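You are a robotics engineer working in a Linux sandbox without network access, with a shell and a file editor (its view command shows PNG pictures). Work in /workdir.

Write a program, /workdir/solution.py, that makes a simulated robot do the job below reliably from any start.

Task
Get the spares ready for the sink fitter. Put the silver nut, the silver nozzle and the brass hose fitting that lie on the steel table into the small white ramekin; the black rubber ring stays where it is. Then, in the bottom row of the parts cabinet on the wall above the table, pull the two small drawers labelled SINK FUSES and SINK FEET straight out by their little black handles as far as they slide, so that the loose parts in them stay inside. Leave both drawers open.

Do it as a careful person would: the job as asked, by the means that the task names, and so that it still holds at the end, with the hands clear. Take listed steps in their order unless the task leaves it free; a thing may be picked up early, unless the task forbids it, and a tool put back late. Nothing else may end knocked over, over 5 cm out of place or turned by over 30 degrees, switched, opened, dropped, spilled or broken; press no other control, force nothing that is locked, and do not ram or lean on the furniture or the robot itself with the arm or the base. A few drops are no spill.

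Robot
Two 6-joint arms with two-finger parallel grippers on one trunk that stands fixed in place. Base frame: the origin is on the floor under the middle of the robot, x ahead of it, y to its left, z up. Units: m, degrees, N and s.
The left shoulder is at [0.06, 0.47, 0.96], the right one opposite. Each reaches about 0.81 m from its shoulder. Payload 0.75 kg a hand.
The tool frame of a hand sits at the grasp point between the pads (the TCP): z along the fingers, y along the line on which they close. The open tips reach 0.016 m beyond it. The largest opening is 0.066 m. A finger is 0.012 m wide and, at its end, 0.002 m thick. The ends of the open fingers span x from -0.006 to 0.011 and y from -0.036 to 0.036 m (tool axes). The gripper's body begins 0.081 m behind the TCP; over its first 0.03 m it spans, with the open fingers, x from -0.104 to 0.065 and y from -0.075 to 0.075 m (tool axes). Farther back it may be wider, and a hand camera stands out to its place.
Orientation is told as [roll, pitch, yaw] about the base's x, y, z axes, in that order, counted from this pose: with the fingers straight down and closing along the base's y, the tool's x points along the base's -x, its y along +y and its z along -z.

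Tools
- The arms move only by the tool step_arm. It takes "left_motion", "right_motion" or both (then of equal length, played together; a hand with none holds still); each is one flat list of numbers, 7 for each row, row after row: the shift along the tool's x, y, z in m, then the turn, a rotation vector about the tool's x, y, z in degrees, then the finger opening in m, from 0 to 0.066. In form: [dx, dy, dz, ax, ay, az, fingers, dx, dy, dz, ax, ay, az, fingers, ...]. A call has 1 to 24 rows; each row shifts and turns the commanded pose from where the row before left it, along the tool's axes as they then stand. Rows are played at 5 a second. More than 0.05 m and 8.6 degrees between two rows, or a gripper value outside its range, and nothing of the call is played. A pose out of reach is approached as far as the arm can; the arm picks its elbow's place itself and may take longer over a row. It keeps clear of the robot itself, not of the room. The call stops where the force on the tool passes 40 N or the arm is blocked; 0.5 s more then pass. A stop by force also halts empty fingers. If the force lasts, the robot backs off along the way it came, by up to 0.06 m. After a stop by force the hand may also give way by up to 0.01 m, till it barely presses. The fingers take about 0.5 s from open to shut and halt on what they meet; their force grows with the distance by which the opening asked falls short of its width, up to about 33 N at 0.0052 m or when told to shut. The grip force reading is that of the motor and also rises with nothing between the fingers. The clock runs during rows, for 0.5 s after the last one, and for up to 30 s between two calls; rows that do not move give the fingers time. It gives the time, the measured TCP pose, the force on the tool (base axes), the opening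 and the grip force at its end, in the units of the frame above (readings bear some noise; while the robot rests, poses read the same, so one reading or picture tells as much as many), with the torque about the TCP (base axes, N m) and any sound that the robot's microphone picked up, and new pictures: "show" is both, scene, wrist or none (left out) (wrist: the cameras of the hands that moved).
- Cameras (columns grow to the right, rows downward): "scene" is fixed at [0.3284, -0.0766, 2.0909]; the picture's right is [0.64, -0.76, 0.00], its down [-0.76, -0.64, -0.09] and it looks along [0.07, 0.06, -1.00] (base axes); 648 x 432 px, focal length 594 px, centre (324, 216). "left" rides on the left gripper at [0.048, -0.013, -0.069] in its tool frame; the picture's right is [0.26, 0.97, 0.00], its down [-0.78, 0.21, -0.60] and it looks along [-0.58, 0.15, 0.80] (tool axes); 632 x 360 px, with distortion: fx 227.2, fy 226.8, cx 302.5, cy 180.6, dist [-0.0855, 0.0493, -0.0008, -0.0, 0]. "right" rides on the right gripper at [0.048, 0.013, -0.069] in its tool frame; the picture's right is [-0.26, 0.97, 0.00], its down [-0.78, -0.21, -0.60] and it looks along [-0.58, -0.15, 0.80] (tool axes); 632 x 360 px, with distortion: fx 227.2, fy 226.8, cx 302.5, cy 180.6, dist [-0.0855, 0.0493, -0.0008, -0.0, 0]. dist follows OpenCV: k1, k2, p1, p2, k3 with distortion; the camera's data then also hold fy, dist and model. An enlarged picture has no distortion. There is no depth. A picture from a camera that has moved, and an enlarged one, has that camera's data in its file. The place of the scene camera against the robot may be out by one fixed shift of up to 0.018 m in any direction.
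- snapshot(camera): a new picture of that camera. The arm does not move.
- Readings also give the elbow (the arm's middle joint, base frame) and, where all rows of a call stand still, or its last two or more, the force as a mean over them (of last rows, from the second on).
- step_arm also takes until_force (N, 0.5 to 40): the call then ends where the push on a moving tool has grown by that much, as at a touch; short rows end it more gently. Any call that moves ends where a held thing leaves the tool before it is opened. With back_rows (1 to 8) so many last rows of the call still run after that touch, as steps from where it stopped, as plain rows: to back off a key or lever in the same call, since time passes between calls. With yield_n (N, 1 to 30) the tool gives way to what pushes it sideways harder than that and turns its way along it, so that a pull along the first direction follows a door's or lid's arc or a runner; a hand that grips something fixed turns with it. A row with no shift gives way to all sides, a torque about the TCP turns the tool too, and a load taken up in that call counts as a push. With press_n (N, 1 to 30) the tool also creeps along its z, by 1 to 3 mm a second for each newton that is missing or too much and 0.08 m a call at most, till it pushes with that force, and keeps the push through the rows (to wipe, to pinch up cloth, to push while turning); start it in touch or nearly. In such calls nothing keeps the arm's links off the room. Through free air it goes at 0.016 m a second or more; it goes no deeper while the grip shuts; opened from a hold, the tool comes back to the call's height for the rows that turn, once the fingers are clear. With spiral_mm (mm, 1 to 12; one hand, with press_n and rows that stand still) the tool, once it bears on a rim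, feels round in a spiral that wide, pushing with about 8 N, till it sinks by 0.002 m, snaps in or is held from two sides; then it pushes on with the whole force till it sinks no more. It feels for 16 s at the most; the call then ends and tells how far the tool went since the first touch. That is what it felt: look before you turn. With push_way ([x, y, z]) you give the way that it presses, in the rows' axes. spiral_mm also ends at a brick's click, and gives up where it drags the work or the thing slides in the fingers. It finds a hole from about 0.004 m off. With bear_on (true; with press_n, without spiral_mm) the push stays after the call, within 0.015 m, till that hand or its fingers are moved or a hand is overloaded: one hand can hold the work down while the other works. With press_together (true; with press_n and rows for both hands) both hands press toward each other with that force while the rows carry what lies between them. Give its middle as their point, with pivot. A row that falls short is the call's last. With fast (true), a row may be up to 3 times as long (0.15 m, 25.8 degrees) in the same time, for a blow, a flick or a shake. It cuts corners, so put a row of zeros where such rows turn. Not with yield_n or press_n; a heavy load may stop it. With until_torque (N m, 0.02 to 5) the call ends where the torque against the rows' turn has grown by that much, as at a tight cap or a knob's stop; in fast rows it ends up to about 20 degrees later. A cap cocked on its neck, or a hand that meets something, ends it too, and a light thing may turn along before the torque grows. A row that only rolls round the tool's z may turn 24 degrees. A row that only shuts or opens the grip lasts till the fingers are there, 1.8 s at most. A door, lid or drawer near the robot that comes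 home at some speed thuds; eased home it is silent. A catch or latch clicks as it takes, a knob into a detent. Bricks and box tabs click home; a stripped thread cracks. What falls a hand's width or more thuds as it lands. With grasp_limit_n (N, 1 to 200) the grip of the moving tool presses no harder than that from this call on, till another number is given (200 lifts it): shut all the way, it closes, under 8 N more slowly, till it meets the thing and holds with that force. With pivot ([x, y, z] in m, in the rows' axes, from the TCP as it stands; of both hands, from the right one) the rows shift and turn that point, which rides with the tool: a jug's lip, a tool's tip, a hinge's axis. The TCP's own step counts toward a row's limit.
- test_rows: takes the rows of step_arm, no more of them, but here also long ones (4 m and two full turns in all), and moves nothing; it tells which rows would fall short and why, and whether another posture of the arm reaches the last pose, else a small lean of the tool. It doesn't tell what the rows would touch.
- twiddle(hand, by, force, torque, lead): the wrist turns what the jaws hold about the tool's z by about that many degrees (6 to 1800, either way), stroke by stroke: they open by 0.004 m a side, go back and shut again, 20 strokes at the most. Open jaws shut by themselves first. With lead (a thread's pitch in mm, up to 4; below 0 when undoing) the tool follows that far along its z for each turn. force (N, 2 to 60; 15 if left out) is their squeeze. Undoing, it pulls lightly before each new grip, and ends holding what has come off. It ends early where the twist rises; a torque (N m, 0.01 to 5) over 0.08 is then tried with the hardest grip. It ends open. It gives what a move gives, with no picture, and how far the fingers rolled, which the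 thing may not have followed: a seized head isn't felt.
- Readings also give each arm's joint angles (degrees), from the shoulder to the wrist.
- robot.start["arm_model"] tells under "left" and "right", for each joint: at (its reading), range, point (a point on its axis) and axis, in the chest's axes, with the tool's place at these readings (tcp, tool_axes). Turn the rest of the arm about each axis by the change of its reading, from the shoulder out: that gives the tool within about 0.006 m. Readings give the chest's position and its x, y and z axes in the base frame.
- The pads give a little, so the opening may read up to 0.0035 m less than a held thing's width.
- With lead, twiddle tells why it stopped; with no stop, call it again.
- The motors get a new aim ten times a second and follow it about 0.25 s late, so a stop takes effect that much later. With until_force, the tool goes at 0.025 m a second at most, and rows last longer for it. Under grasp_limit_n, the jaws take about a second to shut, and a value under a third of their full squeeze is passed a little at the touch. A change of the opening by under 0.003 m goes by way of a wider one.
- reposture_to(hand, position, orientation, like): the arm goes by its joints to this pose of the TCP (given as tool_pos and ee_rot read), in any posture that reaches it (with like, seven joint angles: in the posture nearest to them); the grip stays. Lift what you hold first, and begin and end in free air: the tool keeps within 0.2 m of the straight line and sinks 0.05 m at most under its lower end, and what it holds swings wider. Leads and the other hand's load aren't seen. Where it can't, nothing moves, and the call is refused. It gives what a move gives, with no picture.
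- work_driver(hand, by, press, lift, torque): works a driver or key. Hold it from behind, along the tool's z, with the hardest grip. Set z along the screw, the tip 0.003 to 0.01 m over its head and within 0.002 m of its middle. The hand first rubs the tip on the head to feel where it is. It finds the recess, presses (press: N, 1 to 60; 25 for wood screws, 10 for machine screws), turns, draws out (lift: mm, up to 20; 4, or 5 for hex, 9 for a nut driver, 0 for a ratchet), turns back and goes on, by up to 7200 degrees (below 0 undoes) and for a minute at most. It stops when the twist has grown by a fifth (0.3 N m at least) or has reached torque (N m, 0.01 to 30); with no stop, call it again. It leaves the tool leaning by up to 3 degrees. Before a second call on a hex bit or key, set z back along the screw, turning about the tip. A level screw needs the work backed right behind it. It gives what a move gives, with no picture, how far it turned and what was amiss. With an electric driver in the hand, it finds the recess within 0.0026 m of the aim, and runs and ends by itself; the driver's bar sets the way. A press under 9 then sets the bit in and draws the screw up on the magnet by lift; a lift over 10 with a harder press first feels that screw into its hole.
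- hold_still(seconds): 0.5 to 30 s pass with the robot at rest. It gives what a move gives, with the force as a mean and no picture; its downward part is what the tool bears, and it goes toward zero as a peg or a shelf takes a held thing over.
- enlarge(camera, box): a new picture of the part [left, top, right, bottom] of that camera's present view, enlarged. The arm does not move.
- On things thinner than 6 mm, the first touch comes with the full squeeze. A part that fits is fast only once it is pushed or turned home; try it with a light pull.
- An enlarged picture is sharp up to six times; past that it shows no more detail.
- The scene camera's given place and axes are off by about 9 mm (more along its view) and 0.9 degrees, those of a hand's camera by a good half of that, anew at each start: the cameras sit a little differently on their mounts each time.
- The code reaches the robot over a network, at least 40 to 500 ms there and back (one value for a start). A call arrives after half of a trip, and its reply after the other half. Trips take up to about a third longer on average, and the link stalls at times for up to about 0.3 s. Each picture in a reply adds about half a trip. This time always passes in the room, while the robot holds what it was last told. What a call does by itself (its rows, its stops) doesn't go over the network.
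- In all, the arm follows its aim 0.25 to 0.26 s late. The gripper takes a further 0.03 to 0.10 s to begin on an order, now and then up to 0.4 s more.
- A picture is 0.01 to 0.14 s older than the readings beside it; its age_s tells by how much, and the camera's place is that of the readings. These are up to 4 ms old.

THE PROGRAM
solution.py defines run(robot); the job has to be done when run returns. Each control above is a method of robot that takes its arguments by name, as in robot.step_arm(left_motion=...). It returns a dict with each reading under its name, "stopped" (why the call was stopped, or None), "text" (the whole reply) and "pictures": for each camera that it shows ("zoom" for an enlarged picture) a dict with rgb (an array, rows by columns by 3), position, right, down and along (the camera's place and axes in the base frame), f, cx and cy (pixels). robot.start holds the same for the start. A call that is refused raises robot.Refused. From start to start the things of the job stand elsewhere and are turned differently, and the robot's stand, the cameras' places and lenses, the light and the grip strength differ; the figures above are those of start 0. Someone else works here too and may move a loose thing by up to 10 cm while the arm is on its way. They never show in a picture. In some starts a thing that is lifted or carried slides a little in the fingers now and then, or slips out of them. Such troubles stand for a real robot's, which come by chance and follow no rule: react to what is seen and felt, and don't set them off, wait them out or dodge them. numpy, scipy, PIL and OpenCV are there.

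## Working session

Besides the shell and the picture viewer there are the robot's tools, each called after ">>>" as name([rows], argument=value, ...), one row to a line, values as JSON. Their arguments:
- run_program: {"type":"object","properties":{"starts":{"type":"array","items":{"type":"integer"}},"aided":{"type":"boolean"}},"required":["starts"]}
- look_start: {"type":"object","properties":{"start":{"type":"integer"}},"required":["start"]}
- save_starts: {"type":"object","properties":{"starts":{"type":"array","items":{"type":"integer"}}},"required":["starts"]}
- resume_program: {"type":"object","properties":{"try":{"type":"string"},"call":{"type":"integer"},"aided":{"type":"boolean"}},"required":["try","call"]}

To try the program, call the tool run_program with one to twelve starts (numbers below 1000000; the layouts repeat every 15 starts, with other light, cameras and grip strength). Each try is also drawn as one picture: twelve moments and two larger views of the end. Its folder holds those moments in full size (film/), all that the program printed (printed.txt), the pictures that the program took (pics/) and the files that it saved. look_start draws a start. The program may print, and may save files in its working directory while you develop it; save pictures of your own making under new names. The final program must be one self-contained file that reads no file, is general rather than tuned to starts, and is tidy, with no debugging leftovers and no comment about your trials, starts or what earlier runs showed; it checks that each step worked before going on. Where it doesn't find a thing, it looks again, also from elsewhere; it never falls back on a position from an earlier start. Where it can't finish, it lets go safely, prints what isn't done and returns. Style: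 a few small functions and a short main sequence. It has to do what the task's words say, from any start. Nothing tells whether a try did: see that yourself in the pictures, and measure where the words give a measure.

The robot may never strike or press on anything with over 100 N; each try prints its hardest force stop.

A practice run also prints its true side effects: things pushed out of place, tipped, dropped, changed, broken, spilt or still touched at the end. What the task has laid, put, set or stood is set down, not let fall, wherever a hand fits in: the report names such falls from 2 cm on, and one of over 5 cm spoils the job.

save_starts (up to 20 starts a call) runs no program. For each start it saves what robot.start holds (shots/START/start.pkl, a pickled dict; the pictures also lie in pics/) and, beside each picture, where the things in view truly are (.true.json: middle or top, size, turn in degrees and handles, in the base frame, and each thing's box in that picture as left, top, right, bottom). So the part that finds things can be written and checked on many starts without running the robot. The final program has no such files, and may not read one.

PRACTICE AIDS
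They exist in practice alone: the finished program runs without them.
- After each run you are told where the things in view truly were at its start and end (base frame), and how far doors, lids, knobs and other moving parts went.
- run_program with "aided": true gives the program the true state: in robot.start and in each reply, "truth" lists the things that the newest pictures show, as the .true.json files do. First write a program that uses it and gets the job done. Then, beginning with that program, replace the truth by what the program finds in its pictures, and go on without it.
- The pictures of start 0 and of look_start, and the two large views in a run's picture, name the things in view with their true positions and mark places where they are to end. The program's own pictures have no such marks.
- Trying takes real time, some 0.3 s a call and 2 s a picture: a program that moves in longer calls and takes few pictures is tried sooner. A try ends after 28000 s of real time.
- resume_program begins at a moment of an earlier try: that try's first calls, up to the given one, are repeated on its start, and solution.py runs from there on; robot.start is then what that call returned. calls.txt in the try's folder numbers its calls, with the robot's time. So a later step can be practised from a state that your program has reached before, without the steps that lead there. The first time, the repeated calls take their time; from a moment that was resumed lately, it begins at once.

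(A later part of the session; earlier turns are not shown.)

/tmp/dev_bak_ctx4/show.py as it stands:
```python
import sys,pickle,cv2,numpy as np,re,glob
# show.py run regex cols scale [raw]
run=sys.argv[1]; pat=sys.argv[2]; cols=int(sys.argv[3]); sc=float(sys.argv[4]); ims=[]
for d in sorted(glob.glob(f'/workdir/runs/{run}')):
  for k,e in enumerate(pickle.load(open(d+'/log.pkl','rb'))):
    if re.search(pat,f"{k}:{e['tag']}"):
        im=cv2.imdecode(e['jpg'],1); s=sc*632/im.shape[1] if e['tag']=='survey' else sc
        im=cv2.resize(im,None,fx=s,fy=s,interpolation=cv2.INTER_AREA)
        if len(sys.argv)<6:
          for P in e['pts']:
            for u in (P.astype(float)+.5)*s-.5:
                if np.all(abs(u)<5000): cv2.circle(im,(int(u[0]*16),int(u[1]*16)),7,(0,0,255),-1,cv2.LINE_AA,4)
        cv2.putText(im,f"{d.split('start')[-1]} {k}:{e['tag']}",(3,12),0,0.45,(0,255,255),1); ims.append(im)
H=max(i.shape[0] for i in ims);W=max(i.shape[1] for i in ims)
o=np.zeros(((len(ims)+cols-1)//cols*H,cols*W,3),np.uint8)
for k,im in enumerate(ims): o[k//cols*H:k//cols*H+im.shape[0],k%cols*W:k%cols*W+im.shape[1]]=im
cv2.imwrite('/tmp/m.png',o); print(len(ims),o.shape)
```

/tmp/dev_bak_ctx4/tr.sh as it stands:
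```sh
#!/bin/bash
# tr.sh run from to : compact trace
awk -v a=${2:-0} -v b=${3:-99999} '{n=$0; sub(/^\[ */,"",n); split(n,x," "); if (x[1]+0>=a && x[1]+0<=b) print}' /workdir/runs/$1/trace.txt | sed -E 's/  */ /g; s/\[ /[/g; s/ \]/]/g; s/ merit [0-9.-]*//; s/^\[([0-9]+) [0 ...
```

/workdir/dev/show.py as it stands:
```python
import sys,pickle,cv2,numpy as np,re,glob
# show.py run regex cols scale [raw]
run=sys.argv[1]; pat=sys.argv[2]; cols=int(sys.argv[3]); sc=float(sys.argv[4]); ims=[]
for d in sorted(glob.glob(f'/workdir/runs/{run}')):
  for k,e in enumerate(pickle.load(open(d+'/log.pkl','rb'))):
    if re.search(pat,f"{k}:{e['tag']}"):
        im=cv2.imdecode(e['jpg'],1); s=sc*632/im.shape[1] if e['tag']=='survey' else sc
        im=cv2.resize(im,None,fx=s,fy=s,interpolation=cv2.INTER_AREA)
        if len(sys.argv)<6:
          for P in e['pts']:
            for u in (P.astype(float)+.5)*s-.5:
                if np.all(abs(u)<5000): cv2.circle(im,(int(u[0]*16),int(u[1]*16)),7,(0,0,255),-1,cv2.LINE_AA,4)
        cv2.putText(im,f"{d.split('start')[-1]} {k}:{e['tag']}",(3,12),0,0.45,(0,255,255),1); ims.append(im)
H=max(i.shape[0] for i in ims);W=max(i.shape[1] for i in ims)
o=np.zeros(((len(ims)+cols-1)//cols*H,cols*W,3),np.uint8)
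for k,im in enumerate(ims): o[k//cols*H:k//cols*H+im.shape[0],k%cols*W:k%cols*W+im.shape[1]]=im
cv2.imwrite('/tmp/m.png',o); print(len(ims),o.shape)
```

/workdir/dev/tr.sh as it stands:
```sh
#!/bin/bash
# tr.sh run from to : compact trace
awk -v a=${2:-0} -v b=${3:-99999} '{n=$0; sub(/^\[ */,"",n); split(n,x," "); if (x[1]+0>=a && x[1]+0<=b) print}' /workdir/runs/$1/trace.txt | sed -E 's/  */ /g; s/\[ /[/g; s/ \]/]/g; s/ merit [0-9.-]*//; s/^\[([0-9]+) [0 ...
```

View /tmp/m.png

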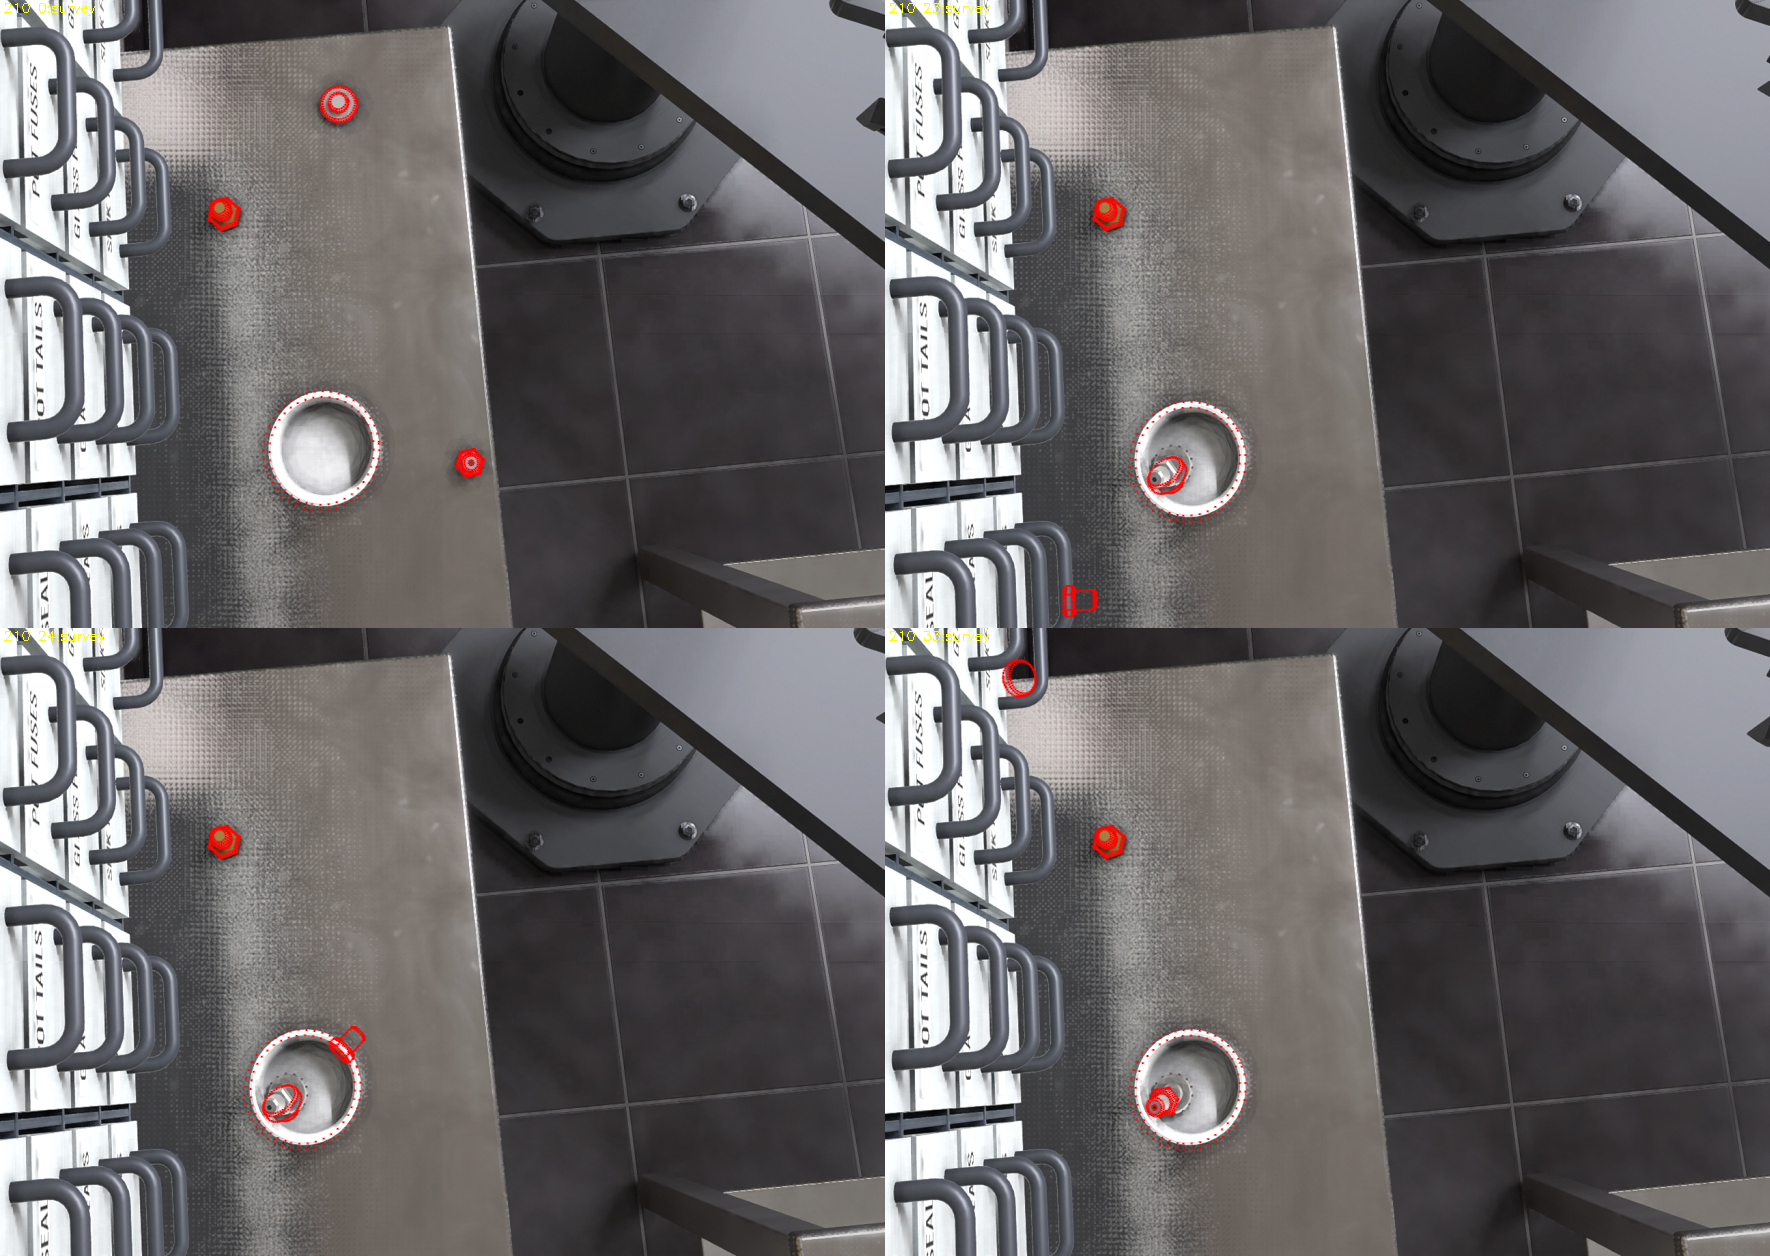

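```bash
cd /workdir; for s in 211 212 213 214; do echo "=== $s"; dev/tr.sh 013_start$s | grep -E "survey|PRINT|LETGO|==|release plan|lower|STOP|SOUND|found|REJ" | cut -c1-170 | awk '!/release plan/ || !(p ~ /release plan/) {print} {p=$0}' | head -75; done
```

```text
=== 211
2 STOP stopped in row 9 (right hand): the arm was blocked; the commanded pose is now the measured one | 
12 survey#0 cpu 5s rame 0.53 e[-3 -12]; ring 0.43; nut 0.57 e[-2 -12]; hose 0.55 e[-7 -10]; nozz 0.57 e[-6 -10]
12 == pick_up left ['nut']
16 found True shift [-4.8 -14.2 4.4] twist 2.6
24 == put_in_ramekin left []
24 release plan fall 1 slot [17 -8.9] held [14.2 -0 25] at [538.1 43.3 917] pitch 60 q [-41 53 47 2 52 0]
26 found True shift [-6.8 -9 6.3] twist 2.8
27 release plan fall 1 slot [16.9 -9] held [14.5 -0.1 25] at [538.2 43.1 917.1] pitch 60 q [-41 55 45 2 52 0]
34 lower miss [1.7 -0.2 1.6] lead [-0.1 -2.4 14.1] F [-12.5, 10.7, -4.3] w 0.0143 bend 45
35 LETGO nut believed [13.7 -7.3] gap 1 tilt 9 true [14 -7] gap 1 tilt 7
46 survey#12 cpu 5s rame 0.54 e[1 -10]; ring 0.43; nut 0.52 IN t21 e[-3 -12]; hose 0.55 e[-5 -11]; nozz 0.57 e[-9 -8]
46 == pick_up right ['nozzle']
50 found True shift [-2.7 -16 2.9] twist 5.2
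58 == put_in_ramekin right []
58 release plan fall 8 slot [9.5 22.7] held [18.3 0.1 25.7] at [534.5 66.2 924.6] pitch 35 q [48 64 37 11 25 -19]
60 found True shift [-6.9 -15.7 6.7] twist 5.8
61 release plan fall 7 slot [9.4 22.4] held [18.8 -0.3 26.4] at [513.2 77.8 924.6] pitch 35 q [50 63 40 11 23 -20]
70 lower miss [-0.1 1.2 1.4] lead [1.6 2.3 20.1] F [-9.3, -11.6, -1.8] w 0.0121 bend 37
71 LETGO nozzle believed [-7.3 12.8] gap 10 tilt 18 true [10 18] gap 6 tilt 15
82 survey#24 cpu 7s rame 0.52 e[-0 -14]; ring 0.43; nut 0.48 IN t20 e[-1 -12]; hose 0.55 e[-6 -11]; nozz 0.46 IN e[-3 -11]
82 == pick_up right ['hose fitting']
85 found True shift [-31.2 -18.6 4.2] twist 5.1
94 survey#26 cpu 6s rame 0.53 e[3 -14]; ring 0.43; nut 0.51 IN t18 e[-1 -13]; hose 0.55 e[-8 -10]; nozz 0.46 IN e[-5 -11]
96 found True shift [-11.7 -26.1 4.8] twist 5.2
107 == put_in_ramekin right []
107 release plan fall 5 slot [-19.5 5.2] held [30.9 0.2 32.9] at [510.4 53.3 935.3] pitch 40 q [49 60 41 6 29 -14]
109 found True shift [-9.4 -20.9 6.6] twist 5.6
110 release plan fall 2 slot [-22.5 2.2] held [34.7 0.8 30.8] at [491.2 61.3 935.3] pitch 40 q [51 59 42 5 30 -14]
118 lower miss [-1 1.1 -1.1] lead [1.6 0.4 19.9] F [12.1, 15.8, 1.4] w 0.0114 bend 45
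119 LETGO hose fitting believed [-20.1 -4.5] gap 1 tilt 6 true [-19 -3] gap 1 tilt 4
130 survey#38 cpu 23s rame 0.52 e[-1 -11]; ring 0.41; nut 0.49 IN t19 e[-1 -13]; nozz 0.45 IN e[-6 -11] | MISSING ['hose fitting']
130 == find_drawers right []
139 == pull_drawer right [1]
150 STOP stopped in row 23 (right hand): the force on the tool passed its limit at 40 N (the readings are from after the stop); the commanded pose is now the measured one
156 == pull_drawer right [1]
174 == pull_drawer right [0]
197 PRINT All done.
=== 212
12 survey#0 cpu 4s rame 0.51 e[-11 -3]; ring 0.40; nut 0.62 e[-10 -7]; hose 0.60 e[-16 -5]; nozz 0.58 e[-14 -6]
12 == pick_up right ['nut']
16 found True shift [-9.3 -12.9 -1.4] twist 1.4
25 == put_in_ramekin right []
25 release plan fall 8 slot [13.4 8.9] held [16.2 0 23.5] at [660.1 -105.1 923.3] pitch 40 q [32 62 38 -3 31 2]
27 sight#6 ramekin n=1 score 0.31 REJECTED shift [10.5 4.9 -8.2] tilt 9.4
27 found False shift [-9.2 -11.6 0.3] twist 1.3
35 survey#7 cpu 1s rame 0.51 e[-10 -3]
35 release plan fall 8 slot [13.4 8.9] held [16.2 0 23.5] at [661.3 -104.9 923.3] pitch 40 q [32 62 38 -3 31 2]
37 sight#8 ramekin n=1 score 0.29 REJECTED shift [34.1 28.3 -19.5] tilt 4.7
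37 found False shift [-9.2 -11.6 0.3] twist 1.3
45 survey#9 cpu 1s rame 0.49 e[-7 -3]
45 release plan fall 10 slot [5.5 4.9] held [16.2 0 23.5] at [656.1 -108.9 925] pitch 40 q [32 60 41 -3 30 3]
47 sight#10 ramekin n=1 score 0.34 REJECTED shift [6 3.2 -7] tilt 8.5
47 found False shift [-9.2 -11.6 0.3] twist 1.3
55 survey#11 cpu 1s rame 0.52 e[-10 -3]
55 == put_on_table right []
58 == set_down right []
61 lower miss [0.9 0.6 2.2] lead [1.1 1.2 7.5] F [1.9, 2.5, 0.6] w 0.0147 bend 98
61 LETGO nut believed [-277.2 30.1] gap -6 tilt 1 true [-278 35] gap -5 tilt 3
63 PRINT the ramekin is no longer where it was
72 survey#13 cpu 5s rame 0.51 e[-10 -3]; ring 0.39; nut 0.62 e[-10 -7]; hose 0.61 e[-16 -5]; nozz 0.59 e[-15 -6]
72 == pick_up right ['nut']
76 found True shift [-9.2 -12.2 -0.8] twist 1.4
86 == put_in_ramekin right []
86 release plan fall 9 slot [13.4 8.9] held [15.7 0.1 23.2] at [660.9 -105.1 923.3] pitch 40 q [32 62 38 -3 31 2]
88 sight#19 ramekin n=1 score 0.35 REJECTED shift [31.1 24.2 -16.4] tilt 3.9
88 found False shift [-9 -11.3 0.5] twist 1.4
96 survey#20 cpu 1s rame 0.50 e[-7 -3]
96 release plan fall 10 slot [5.4 4.9] held [15.7 0.1 23.2] at [655.4 -109.4 925] pitch 40 q [32 60 41 -3 30 2]
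98 found True shift [-3.2 -10.2 -7.8] twist 6.2
99 release plan fall 10 slot [5.4 5] held [16.2 -0.1 23.2] at [655.6 -109.1 925] pitch 40 q [33 59 41 -10 34 6]
107 lower miss [0.1 -0.8 -0.7] lead [1.8 1 16.9] F [-13.5, -8.4, -4.0] w 0.0142 bend 38
108 LETGO nut believed [-0.6 15.5] gap 16 tilt 22 true [14 12] gap 6 tilt 12
119 survey#27 cpu 5s rame 0.50 e[-8 -3]; ring 0.40; nut 0.55 IN t23 e[-10 -3]; hose 0.60 e[-16 -5]; nozz 0.59 e[-15 -6]
119 == pick_up right ['nozzle']
123 found True shift [-10.9 -10.7 -1] twist 1.8
146 == put_in_ramekin right []
146 release plan fall 12 slot [-7.8 -3.8] held [18.8 0.1 26] at [644.2 -116.3 929] pitch 45 q [32 59 40 -2 37 1]
148 found True shift [-8.7 -9.8 2.6] twist 1.9
149 release plan fall 12 slot [-7.9 -4] held [19 -0.3 26.3] at [643.8 -116.3 929.5] pitch 45 q [32 58 43 -4 34 3]
156 lower miss [1.1 -1.1 0.6] lead [2.1 0.6 20] F [13.8, 9.3, -0.2] w 0.0127 bend 42
157 LETGO nozzle believed [-6.9 -5.5] gap 12 tilt 2 true [-4 -4] gap 12 tilt 2
169 survey#42 cpu 16s rame 0.49 e[-7 -3]; ring 0.40; nut 0.53 IN t24 e[-10 -3]; hose 0.61 e[-16 -5]; nozz 0.35 t96 e[-165 -166]
169 == pick_up right ['nozzle']
172 sight#43 nozzle n=3 score 0.24 REJECTED shift [24.9 -20.6 26.2] tilt 10.5
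173 found True shift [-7.7 -7.1 -27.2] twist 1.5
182 survey#45 cpu 16s rame 0.49 e[-8 -3]; ring 0.40; nut 0.52 IN t22 e[-10 -3]; hose 0.60 e[-15 -5]; nozz 0.34 t98 e[-166 -165]
184 sight#46 nozzle n=3 score 0.23 REJECTED shift [24.2 -20.4 23.9] tilt 10.5
185 found True shift [32.9 -45.2 -54.5] twist 1.5
194 survey#48 cpu 18s rame 0.49 e[-8 -3]; ring 0.40; nut 0.53 IN t22 e[-10 -3]; hose 0.60 e[-16 -5]; nozz 0.35 t96 e[-166 -165]
196 sight#49 nozzle n=3 score 0.30 REJECTED shift [-26.4 24.2 20.5] tilt 5.5
197 found True shift [70.1 -79.3 -50] twist 1.5
206 survey#51 cpu 16s rame 0.49 e[-8 -3]; ring 0.40; nut 0.53 IN t23 e[-11 -3]; hose 0.60 e[-16 -5]; nozz 0.35 t96 e[-168 -165]
206 PRINT the nozzle is no longer where it was
214 survey#52 cpu 18s rame 0.49 e[-9 -3]; ring 0.39; nut 0.53 IN t24 e[-9 -3]; hose 0.60 e[-16 -5]; nozz 0.35 t96 e[-165 -166]
214 == pick_up left ['nozzle']
219 found True shift [112.7 -97.7 -35.1] twist 0.0
228 survey#56 cpu 19s rame 0.49 e[-8 -3]; ring 0.40; nut 0.53 IN t23 e[-11 -3]; hose 0.60 e[-16 -5]; nozz 0.35 t96 e[-166 -165]
230 sight#57 nozzle n=3 score 0.23 REJECTED shift [27.3 -8.4 28.3] tilt 14.6
231 found True shift [105.9 -134.8 -27.8] twist 0.0
240 survey#59 cpu 18s rame 0.49 e[-8 -3]; ring 0.40; nut 0.53 IN t23 e[-10 -3]; hose 0.60 e[-16 -5]; nozz 0.33 t99 e[-225 -102]
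242 sight#60 nozzle n=3 score 0.34 REJECTED shift [-19.3 43.6 15.3] tilt 9.5
243 found True shift [-4.7 -33 -4.7] twist 0.0
252 survey#62 cpu 18s rame 0.49 e[-8 -3]; ring 0.38; nut 0.53 IN t23 e[-10 -3]; hose 0.60 e[-15 -5]; nozz 0.35 t96 e[-166 -165]
252 PRINT the nozzle is no longer where it was
260 survey#63 cpu 18s rame 0.49 e[-8 -3]; ring 0.40; nut 0.53 IN t23 e[-10 -3]; hose 0.60 e[-16 -5]; nozz 0.34 t97 e[-164 -166]
260 == pick_up right ['nozzle']
263 sight#64 nozzle n=3 score 0.20 REJECTED shift [-30.8 8.1 26.5] tilt 13.7
264 found False shift [4.4 -58.5 -4.7] twist 1.5
264 PRINT the nozzle is no longer where it was
273 survey#66 cpu 18s rame 0.49 e[-8 -3]; ring 0.40; nut 0.53 IN t23 e[-10 -3]; hose 0.61 e[-16 -5] | MISSING ['nozzle']
273 == pick_up right ['hose fitting']
276 found True shift [4.4 -58.5 3.3] twist 1.3
285 survey#68 cpu 19s rame 0.49 e[-8 -3]; ring 0.40; nut 0.53 IN t24 e[-10 -3]; hose 0.60 e[-16 -5]; nozz 0.35 t96 e[-164 -166]
=== 213
11 survey#0 cpu 5s rame 0.41 e[2 -3]; ring 0.74; nut 0.59 e[2 -5]; hose 0.50 e[1 -5]; nozz 0.56 e[2 -4]
11 == pick_up left ['nut']
15 found True shift [2.5 -4.8 -0.7] twist 4.6
24 == put_in_ramekin left []
24 release plan fall 1 slot [16.6 -8.3] held [13.5 0.1 24.9] at [593.5 144.1 915.4] pitch 65 q [-30 50 51 -5 51 3]
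26 found True shift [-0.7 -1.2 -0.5] twist 4.4
27 release plan fall 1 slot [16.6 -8.1] held [13.7 0.8 25.6] at [592.9 143.8 916] pitch 65 q [-30 52 49 -6 53 3]
35 lower miss [0.7 0.8 0.7] lead [0.6 -1.7 10.6] F [-16.4, 8.1, -3.8] w 0.0142 bend 50
36 LETGO nut believed [14.1 -6.7] gap 0 tilt 4 true [13 -8] gap 1 tilt 0
46 survey#12 cpu 6s rame 0.43 e[6 -7]; ring 0.74; nut 0.65 IN e[4 -6]; hose 0.51 e[1 -5]; nozz 0.55 e[2 -5]
46 == pick_up left ['nozzle']
50 found True shift [6.2 -5.1 -3.9] twist 4.3
58 == put_in_ramekin left []
58 release plan fall 1 slot [19.7 18.1] held [13.6 0.1 29.3] at [593.1 162.1 920.5] pitch 50 q [-42 55 48 43 64 -85]
61 found True shift [7.4 -11 8.1] twist 4.9
62 release plan fall 1 slot [-9.2 12.2] held [13.8 0.4 30.5] at [576.8 158.9 920.1] pitch 75 q [-31 53 44 0 69 -21]
71 lower miss [0.5 0.6 2.5] lead [0.4 -0.9 16] F [8.2, -5.0, -0.5] w 0.0124 bend 46
72 LETGO nozzle believed [-13.2 7.6] gap 2 tilt 6 true [-11 7] gap 1 tilt 5
82 survey#24 cpu 6s rame 0.43 e[6 -7]; ring 0.74; nut 0.71 IN e[4 -6]; hose 0.50 e[0 -6]; nozz 0.58 IN e[3 -6]
82 == pick_up left ['hose fitting']
85 found True shift [-5 -2 2.5] twist 4.6
93 == put_in_ramekin left []
93 release plan fall 7 slot [23.3 -6] held [21.3 0 38.1] at [597.2 146.2 937.5] pitch 50 q [-29 42 68 -11 27 9]
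95 found True shift [-1.1 -11.4 -3] twist 5.0
96 release plan fall 7 slot [23.4 2.6] held [21.7 0.6 37.6] at [596.9 152.8 937.3] pitch 50 q [-30 41 69 5 28 -13]
105 lower miss [1.2 0.3 9.5] lead [-1.4 -1.8 11.1] F [19.5, -6.9, 5.7] w 0.0115 bend 48
106 LETGO hose fitting believed [7.7 16.1] gap 10 tilt 3 true [9 13] gap 9 tilt 3
116 survey#35 cpu 10s rame 0.37 e[6 -4]; ring 0.74; nut 0.57 IN e[4 -5]; hose 0.44 IN t23 e[3 -5]; nozz 0.53 IN e[3 -5]
116 == find_drawers right []
125 == pull_drawer right [1]
146 == pull_drawer right [0]
165 PRINT All done.
=== 214
7 survey#0 cpu 5s rame 0.48 e[3 -3]; nut 0.53 e[1 -6]; hose 0.43 e[3 -2]; nozz 0.56 e[4 -3] | MISSING ['ring']
7 == pick_up left ['nut']
11 found True shift [0.5 -1.5 2.3] twist 2.8
19 == put_in_ramekin left []
19 release plan fall 1 slot [12.6 -4.5] held [15.3 0 23.5] at [576.8 49.2 915.4] pitch 55 q [-40 57 42 4 47 -2]
21 found True shift [0.2 5.5 3.6] twist 3.3
22 release plan fall 1 slot [13.1 -9] held [15.5 0.1 23.8] at [575.4 46.3 916.5] pitch 50 q [-41 55 48 6 37 -4]
30 lower miss [0.9 -0 6.4] lead [-0.8 -1.4 11.6] F [6.5, -5.5, 2.6] w 0.0144 bend 38
31 LETGO nut believed [16.2 -5.5] gap 7 tilt 5 true [17 -6] gap 6 tilt 5
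39 survey#12 cpu 6s rame 0.50 e[3 -3]; nut 0.61 IN e[2 -4]; hose 0.43 e[3 -2]; nozz 0.56 e[4 -2] | MISSING ['ring']
39 == pick_up right ['nozzle']
43 found True shift [11.6 -7.3 2.6] twist 4.1
52 == put_in_ramekin right []
52 release plan fall 11 slot [14 14.2] held [20.1 0.1 23.2] at [573.4 59.9 927.6] pitch 30 q [47 64 39 -12 19 10]
54 found True shift [5.7 -15.8 5.7] twist 4.5
55 release plan fall 12 slot [14.2 10] held [20.2 -0.5 23.3] at [573.1 56.1 928.6] pitch 30 q [48 65 38 -17 18 14]
64 lower miss [1.3 -0.7 2.2] lead [-0.9 0.7 14.4] F [4.5, 2.8, -1.0] w 0.0123 bend 37
65 LETGO nozzle believed [13.4 11.4] gap 13 tilt 20 true [17 13] gap 9 tilt 17
73 survey#24 cpu 19s rame 0.44 e[3 -4]; nut 0.55 IN e[3 -3]; hose 0.43 e[3 -1]; nozz 0.41 t96 e[62 129] | MISSING ['ring']
73 == pick_up left ['nozzle']
76 sight#25 nozzle n=3 score 0.20 REJECTED shift [-6.8 41 -31.7] tilt 11.3
77 sight#26 nozzle n=27 score 0.35 REJECTED shift [44.8 31 32] tilt 168.5
77 found False shift [-3.8 -11.8 5.9] twist 3.3
77 PRINT the nozzle is no longer where it was
83 survey#27 cpu 19s rame 0.46 e[4 -3]; nut 0.54 IN e[2 -3]; hose 0.43 e[3 -2]; nozz 0.40 t96 e[63 129] | MISSING ['ring']
83 == pick_up left ['nozzle']
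86 sight#28 nozzle n=3 score 0.22 REJECTED shift [-16.6 46.6 -12.4] tilt 14.2
87 sight#29 nozzle n=27 score 0.29 REJECTED shift [-5.1 38.5 -23.7] tilt 169.2
87 found False shift [-3.8 -11.8 5.9] twist 3.3
87 PRINT the nozzle is no longer where it was
93 survey#30 cpu 19s rame 0.48 e[4 -3]; nut 0.55 IN e[2 -3]; hose 0.43 e[3 -2]; nozz 0.41 t96 e[62 129] | MISSING ['ring']
93 == pick_up left ['nozzle']
96 sight#31 nozzle n=3 score 0.21 REJECTED shift [-7.5 41.5 -28.3] tilt 10.0
97 sight#32 nozzle n=27 score 0.35 REJECTED shift [-1.6 46.6 -17] tilt 91.6
97 found False shift [-3.8 -11.8 5.9] twist 3.3
97 PRINT the nozzle is no longer where it was
103 survey#33 cpu 21s rame 0.49 e[5 -4]; nut 0.55 IN e[2 -3]; hose 0.44 e[3 -2]; nozz 0.40 t96 e[62 129] | MISSING ['ring']
103 == pick_up left ['nozzle']
106 sight#34 nozzle n=3 score 0.19 REJECTED shift [-0.6 46.2 -31.3] tilt 14.6
107 sight#35 nozzle n=27 score 0.27 REJECTED shift [-19.7 50.5 -12.6] tilt 103.0
107 found False shift [-3.8 -11.8 5.9] twist 3.3
107 PRINT the nozzle is no longer where it was
113 survey#36 cpu 23s rame 0.49 e[4 -3]; nut 0.54 IN e[2 -3]; hose 0.43 e[3 -1]; nozz 0.41 t96 e[62 129] | MISSING ['ring']
113 == pick_up right ['hose fitting']
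117 sight#38 hose fitting n=27 score 0.30 REJECTED shift [30.9 49 25.3] tilt 176.9
117 found True shift [2.4 -19.6 4.5] twist 3.9
130 == put_in_ramekin right []
130 release plan fall 4 slot [14.1 18.2] held [31.2 0 28.3] at [575.4 64.5 930.6] pitch 25 q [47 66 38 -15 14 13]
130 == put_on_table right []
133 == set_down right []
136 lower miss [0.1 -0.9 4.4] lead [0.5 0.6 11.6] F [-16.7, -10.9, -4.0] w 0.011 bend 45
136 LETGO hose fitting believed [86.9 -143.6] gap -4 tilt 1 true [91 -143] gap -5 tilt 1
138 PRINT out of the right arm's reach
144 survey#44 cpu 24s rame 0.46 e[4 -3]; nut 0.54 IN e[2 -3]; hose 0.48 e[4 -3]; nozz 0.41 t96 e[62 129] | MISSING ['ring']
144 == pick_up right ['hose fitting']
147 found True shift [0.9 -14.8 6.8] twist 2.6
172 == put_in_ramekin right []
172 release plan fall 10 slot [10.2 10.6] held [21.4 0.2 28.1] at [570.7 55.9 929.7] pitch 30 q [47 64 38 -10 19 8]
174 found True shift [4.9 -16.3 5.8] twist 4.3
175 sight#53 hose fitting n=1 score 0.29 REJECTED shift [0.1 -0.8 -0.9] tilt 4.6
175 release plan fall 10 slot [10.2 10.6] held [21.4 0.2 28.1] at [570.7 55.9 929.7] pitch 30 q [48 65 38 -16 19 14]
186 lower miss [2.8 0.4 8.5] lead [-2.3 0.3 8.1] F [-7.1, -7.7, -0.3] w 0.0114 bend 38
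187 LETGO hose fitting believed [0.1 -6.8] gap 17 tilt 13 true [15 -3] gap 18 tilt 2
195 survey#58 cpu 48s rame 0.48 e[5 -5]; hose 0.49 IN e[2 -3]; nozz 0.40 t96 e[61 124] | MISSING ['ring', 'nut']
195 == find_drawers right []
204 == pull_drawer right [1]
223 == pull_drawer right [0]
245 PRINT All done.
```

```bash
cd /workdir; for s in 215; do echo "=== $s"; dev/tr.sh 013_start$s | grep -E "PRINT|LETGO|==|release plan|lower|STOP|SOUND|found|REJ|cabinet|label" | cut -c1-150 | awk '!/release plan/ || !(p ~ /release plan/) {print} {p=$0}' | (head -22; echo ...; tail -42); done; dev/tr.sh 013_start211 139 160 | cut -c1-190
```

```text
=== 215
11 == pick_up left ['nut']
15 found True shift [7.1 -10.1 -1.8] twist 0.2
28 == put_in_ramekin left []
28 release plan fall 13 slot [17.8 -9.6] held [17.3 -0.1 23.1] at [653.4 10.3 928.6] pitch 30 q [-38 63 40 -2 16 2]
28 == put_on_table left []
31 == set_down left []
34 lower miss [1.1 0.2 2] lead [-0.9 -2.3 14.5] F [8.2, -13.7, 2.1] w 0.0143 bend 67
34 LETGO nut believed [-266.8 -119.5] gap -6 tilt 2 true [-264 -116] gap -5 tilt 1
36 PRINT out of the left arm's reach
44 == pick_up left ['nut']
48 sight#10 nut n=49 score 0.35 REJECTED shift [-14.2 -57.4 6] tilt 89.2
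48 found True shift [9.1 -13.4 -7.7] twist 1.9
59 == put_in_ramekin left []
59 release plan fall 14 slot [17.8 -9.6] held [16.8 -0.1 22.3] at [652.2 12 928.6] pitch 30 q [-38 63 41 0 15 1]
59 == put_on_table left []
62 == set_down left []
65 lower miss [1.9 -0.4 2.5] lead [1.4 -2.3 14.9] F [-6.3, 10.5, -1.3] w 0.0143 bend 66
65 LETGO nut believed [-265.9 -122.1] gap -6 tilt 1 true [-264 -117] gap -5 tilt 1
67 PRINT out of the left arm's reach
75 == pick_up left ['nut']
79 found True shift [9.6 -13.3 -8.6] twist 2.0
104 == put_in_ramekin left []
...
353 release plan fall 7 slot [-7.5 1.4] held [27.3 0.1 34] at [626.1 -0.1 935.3] pitch 25 q [42 66 38 3 13 -12]
353 == put_on_table right []
356 == set_down right []
359 lower miss [0 0.8 3] lead [-0.6 1.1 8.8] F [-4.6, -3.3, -2.3] w 0.0109 bend 82
359 LETGO hose fitting believed [-186.5 -78] gap -5 tilt 1 true [-182 -72] gap -5 tilt 0
361 PRINT out of the right arm's reach
369 == pick_up left ['hose fitting']
373 sight#85 hose fitting n=27 score 0.30 REJECTED shift [8.4 -34.5 4.1] tilt 107.6
373 found True shift [13.8 -35.4 4] twist 0.6
383 found True shift [2.8 -3.1 3.4] twist 0.6
412 == put_in_ramekin left []
412 release plan fall 2 slot [6.1 9.4] held [30.1 -0.7 32.9] at [644.8 29.2 932.8] pitch 35 q [-37 60 43 -3 20 5]
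414 found True shift [3.8 3.2 3.2] twist 0.5
415 release plan fall 1 slot [-9 3.1] held [33.9 -2.3 26.9] at [636.2 19.7 930.1] pitch 35 q [-38 63 39 1 23 0]
428 lower miss [0.7 -3.2 22.1] lead [-0.8 -0.8 27.1] F [-6.0, 5.6, -5.0] w 0.0111 bend 38
429 == put_on_table left []
432 == set_down left []
435 lower miss [2.5 0.9 4.8] lead [0.7 -1.4 16.3] F [4.3, -7.7, 1.2] w 0.0112 bend 60
435 LETGO hose fitting believed [-163.4 -93.5] gap -3 tilt 4 true [-160 -96] gap -5 tilt 11
437 PRINT the hose fitting doesn't go into the ramekin
445 == pick_up left ['hose fitting']
448 found True shift [3.3 -2.3 3.4] twist 0.3
462 == put_in_ramekin left []
462 release plan fall 3 slot [5.8 5.7] held [28.5 -0.7 31.9] at [645.6 26.3 931.5] pitch 35 q [-37 61 41 -1 22 3]
464 found True shift [4.9 3.5 3.6] twist 0.7
465 release plan fall 4 slot [-8.5 4.2] held [31.6 -1.1 25.5] at [637.1 20.8 930.1] pitch 35 q [-38 63 39 1 23 0]
479 lower miss [-0.5 1.1 -0.6] lead [-1.5 -1.8 17.6] F [3.2, -0.5, 0.5] w 0.0111 bend 40
480 LETGO hose fitting believed [-4.3 6.2] gap 4 tilt 2 true [-1 4] gap 1 tilt 8
490 == find_drawers right []
495 cabinet#113 col 0 score 0.32 moved(room) [-39.3 -20.2 -37.7] deg 14.5
496 label#114 SINK FUSES 1.25
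496 label# SINK FEET 1.29
498 cabinet#115 col 1 score 0.24 moved(room) [0.8 -0.4 0.8] deg 0.2
498 PRINT the drawer fronts were not made out
500 cabinet#116 col 0 score 0.31 moved(room) [18.6 0.6 -21.2] deg 12.2
501 label#117 SINK FUSES 1.22
501 label# SINK FEET 1.21
503 cabinet#118 col 1 score 0.26 moved(room) [0.9 -0.5 0.7] deg 0.2
503 PRINT the drawer fronts were not made out
505 cabinet#119 col 0 score 0.23 moved(room) [0 -0.6 0.7] deg 0.2
505 PRINT the drawer fronts were not made out
508 PRINT Not done: the nut is not in the ramekin; SINK FUSES is not fully open; SINK FEET is not fully open.
139 label#42 SINK FUSES 0.23
139 label# SINK FEET 0.57
139 == pull_drawer right [1]
140 fingers 0.0320 moved [1.7 2 -0.2] lead [-0.4 -1.6 8] F [-5.5, -10.0, 0.0] w 0.032 bend 57
141 travel right at [447.8 -51.3 1205.9] pitch -20 q [66 43 57 63 -77 -2] miss [1.2 0.7 -3.9] lead [-7.6 -10.9 31.2] F [3.8, 4.8, -5.3] w 0.032 bend 56
142 cabinet#43 col 1 score 0.82 moved(room) [-1.8 -0 1.2] deg 0.4
143 settle True calls 1 miss [0.6 2.5 -1.7] deg 0.7 lead [-6.3 -11.7 33] F [-0.8, 0.6, -7.8] w 0.032 bend 56
144 cabinet#44 col 1 score 0.73 moved(room) [-4.3 -1.5 1.3] deg 0.5
145 settle True calls 1 miss [-0.3 2 1.3] deg 0.3 lead [0.4 -3.1 8.6] F [-13.6, -18.0, -4.3] w 0.032 bend 50
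146 cabinet#45 col 1 score 0.57 moved(room) [-3 -0.6 1.2] deg 0.5
148 settle True calls 2 miss [-0.2 -0.1 -1.6] deg 1.5 lead [-6.8 -12.2 29.7] F [13.4, 21.6, 2.4] w 0.032 bend 51
149 fingers 0.0000 moved [-0.1 -0.1 -0.1] lead [-6.7 -12.1 29.8] F [-0.5, -1.0, -0.4] w 0.0075 bend 51
150 STOP stopped in row 23 (right hand): the force on the tool passed its limit at 40 N (the readings are from after the stop); the commanded pose is now the measured one | 
153 fingers 0.0320 moved [0.8 0.3 -0.5] lead [-1.4 0.6 0.4] F [3.7, 11.0, 2.5] w 0.0322 bend 39
155 cabinet#46 col 1 score 0.69 moved(room) [2.6 1.1 0.4] deg 1.5
156 drawer#47 col 1 felt 0.0950085931732917 seen 0.0956 score 0.54 [0.08 0.16 0.17 0.26 0.3 0.3 0.53 0.54 0.51 0.5]
156 == pull_drawer right [1]
157 fingers 0.0320 moved [1.3 1.6 -0.6] lead [-6.3 -4 13.5] F [9.1, 22.8, 2.1] w 0.0322 bend 47
158 travel right at [380.6 16.8 1205.9] pitch -20 q [76 53 38 66 -82 -13] miss [-0.6 0.7 1.2] lead [-3.1 4 -6.4] F [-5.0, -23.8, -4.5] w 0.0322 bend 38
159 cabinet#48 col 1 score 0.67 moved(room) [0.8 -0.6 -0.7] deg 0.4
160 settle True calls 1 miss [0.4 2.4 -1.5] deg 1.0 lead [-2.4 -5.5 12.8] F [8.0, 26.3, 0.9] w 0.0322 bend 44
```

```bash
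cd /workdir; python3 dev/show.py '013_start21[124]' ':ramekin' 6 0.52; dev/tr.sh 013_start211 0 5;  dev/tr.sh 013_start211 58 72 | cut -c1-200
```

```text
44 (1488, 1974, 3)
0 room [470.1 -166.1 0] 44.6
1 fingers 0.0660 moved [0.2 0.3 0.1] lead [-0.2 -0.3 -0.1] F [0.1, 0.9, -0.9] w 0.0662 bend 133
2 STOP stopped in row 9 (right hand): the arm was blocked; the commanded pose is now the measured one | 
3 travel right at [151.4 -218.8 1055.9] pitch 75 q [70 -16 107 0 74 -0] miss [0.6 -3.1 -6.3] lead [-0.4 2.2 11] F [1.7, 1.2, -8.1] w 0.0662 bend 108
4 travel left at [151.4 218.8 1055.9] pitch 75 q [-70 -16 107 -0 74 0] miss [2.3 1.6 -1.3] lead [-3.4 -0.3 2.9] F [4.4, -10.6, 7.1] w 0.0658 bend 107
58 == put_in_ramekin right []
58 release plan fall 8 slot [9.5 22.7] held [18.3 0.1 25.7] at [534.5 66.2 924.6] pitch 35 q [48 64 37 11 25 -19]
59 travel right at [479.1 -24.6 979.1] pitch 35 q [45 38 74 26 16 -36] miss [-2.2 0.9 -2.3] lead [2.4 3.1 8.3] F [-11.1, -9.7, 1.0] w 0.0121 bend 74
60 sight#18 ramekin n=1 score 0.63 shift [-19.7 11.3 -6.1] tilt 1.0
60 found True shift [-6.9 -15.7 6.7] twist 5.8
61 sight#19 nozzle n=1 score 0.57 shift [0.7 0.5 -0.6] tilt 13.5
61 release plan fall 7 slot [9.4 22.4] held [18.8 -0.3 26.4] at [513.2 77.8 924.6] pitch 35 q [50 63 40 11 23 -20]
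62 settle True calls 1 miss [1.4 -1.9 -3] deg 1.8 lead [1.3 2.7 8.2] F [-16.7, -21.3, -2.4] w 0.0121 bend 40
63 sight#20 ramekin n=1 score 0.68 shift [9.1 -7 1.2] tilt 0.7
64 sight#21 nozzle n=1 score 0.55 shift [-0.1 0 -0] tilt 13.2
64 release plan fall 7 slot [9.2 22.4] held [18.9 -0.2 26.4] at [513.3 77.8 924.6] pitch 35 q [48 63 38 12 25 -22]
66 settle True calls 2 miss [0.2 1.3 0.9] deg 0.5 lead [3 -2.6 39.1] F [14.2, 16.8, -3.1] w 0.0121 bend 37
67 sight#22 ramekin n=1 score 0.67 shift [-0.6 -0.7 -0.9] tilt 0.6
70 lower miss [-0.1 1.2 1.4] lead [1.6 2.3 20.1] F [-9.3, -11.6, -1.8] w 0.0121 bend 37
71 sight#23 ramekin n=1 score 0.47 shift [14 7.2 -1.4] tilt 5.6
71 LETGO nozzle believed [-7.3 12.8] gap 10 tilt 18 true [10 18] gap 6 tilt 15
72 fingers 0.0211 moved [1.6 1.3 3.1] lead [1.1 1.5 16.8] F [-14.7, -16.3, -1.6] w 0.0214 bend 37
```

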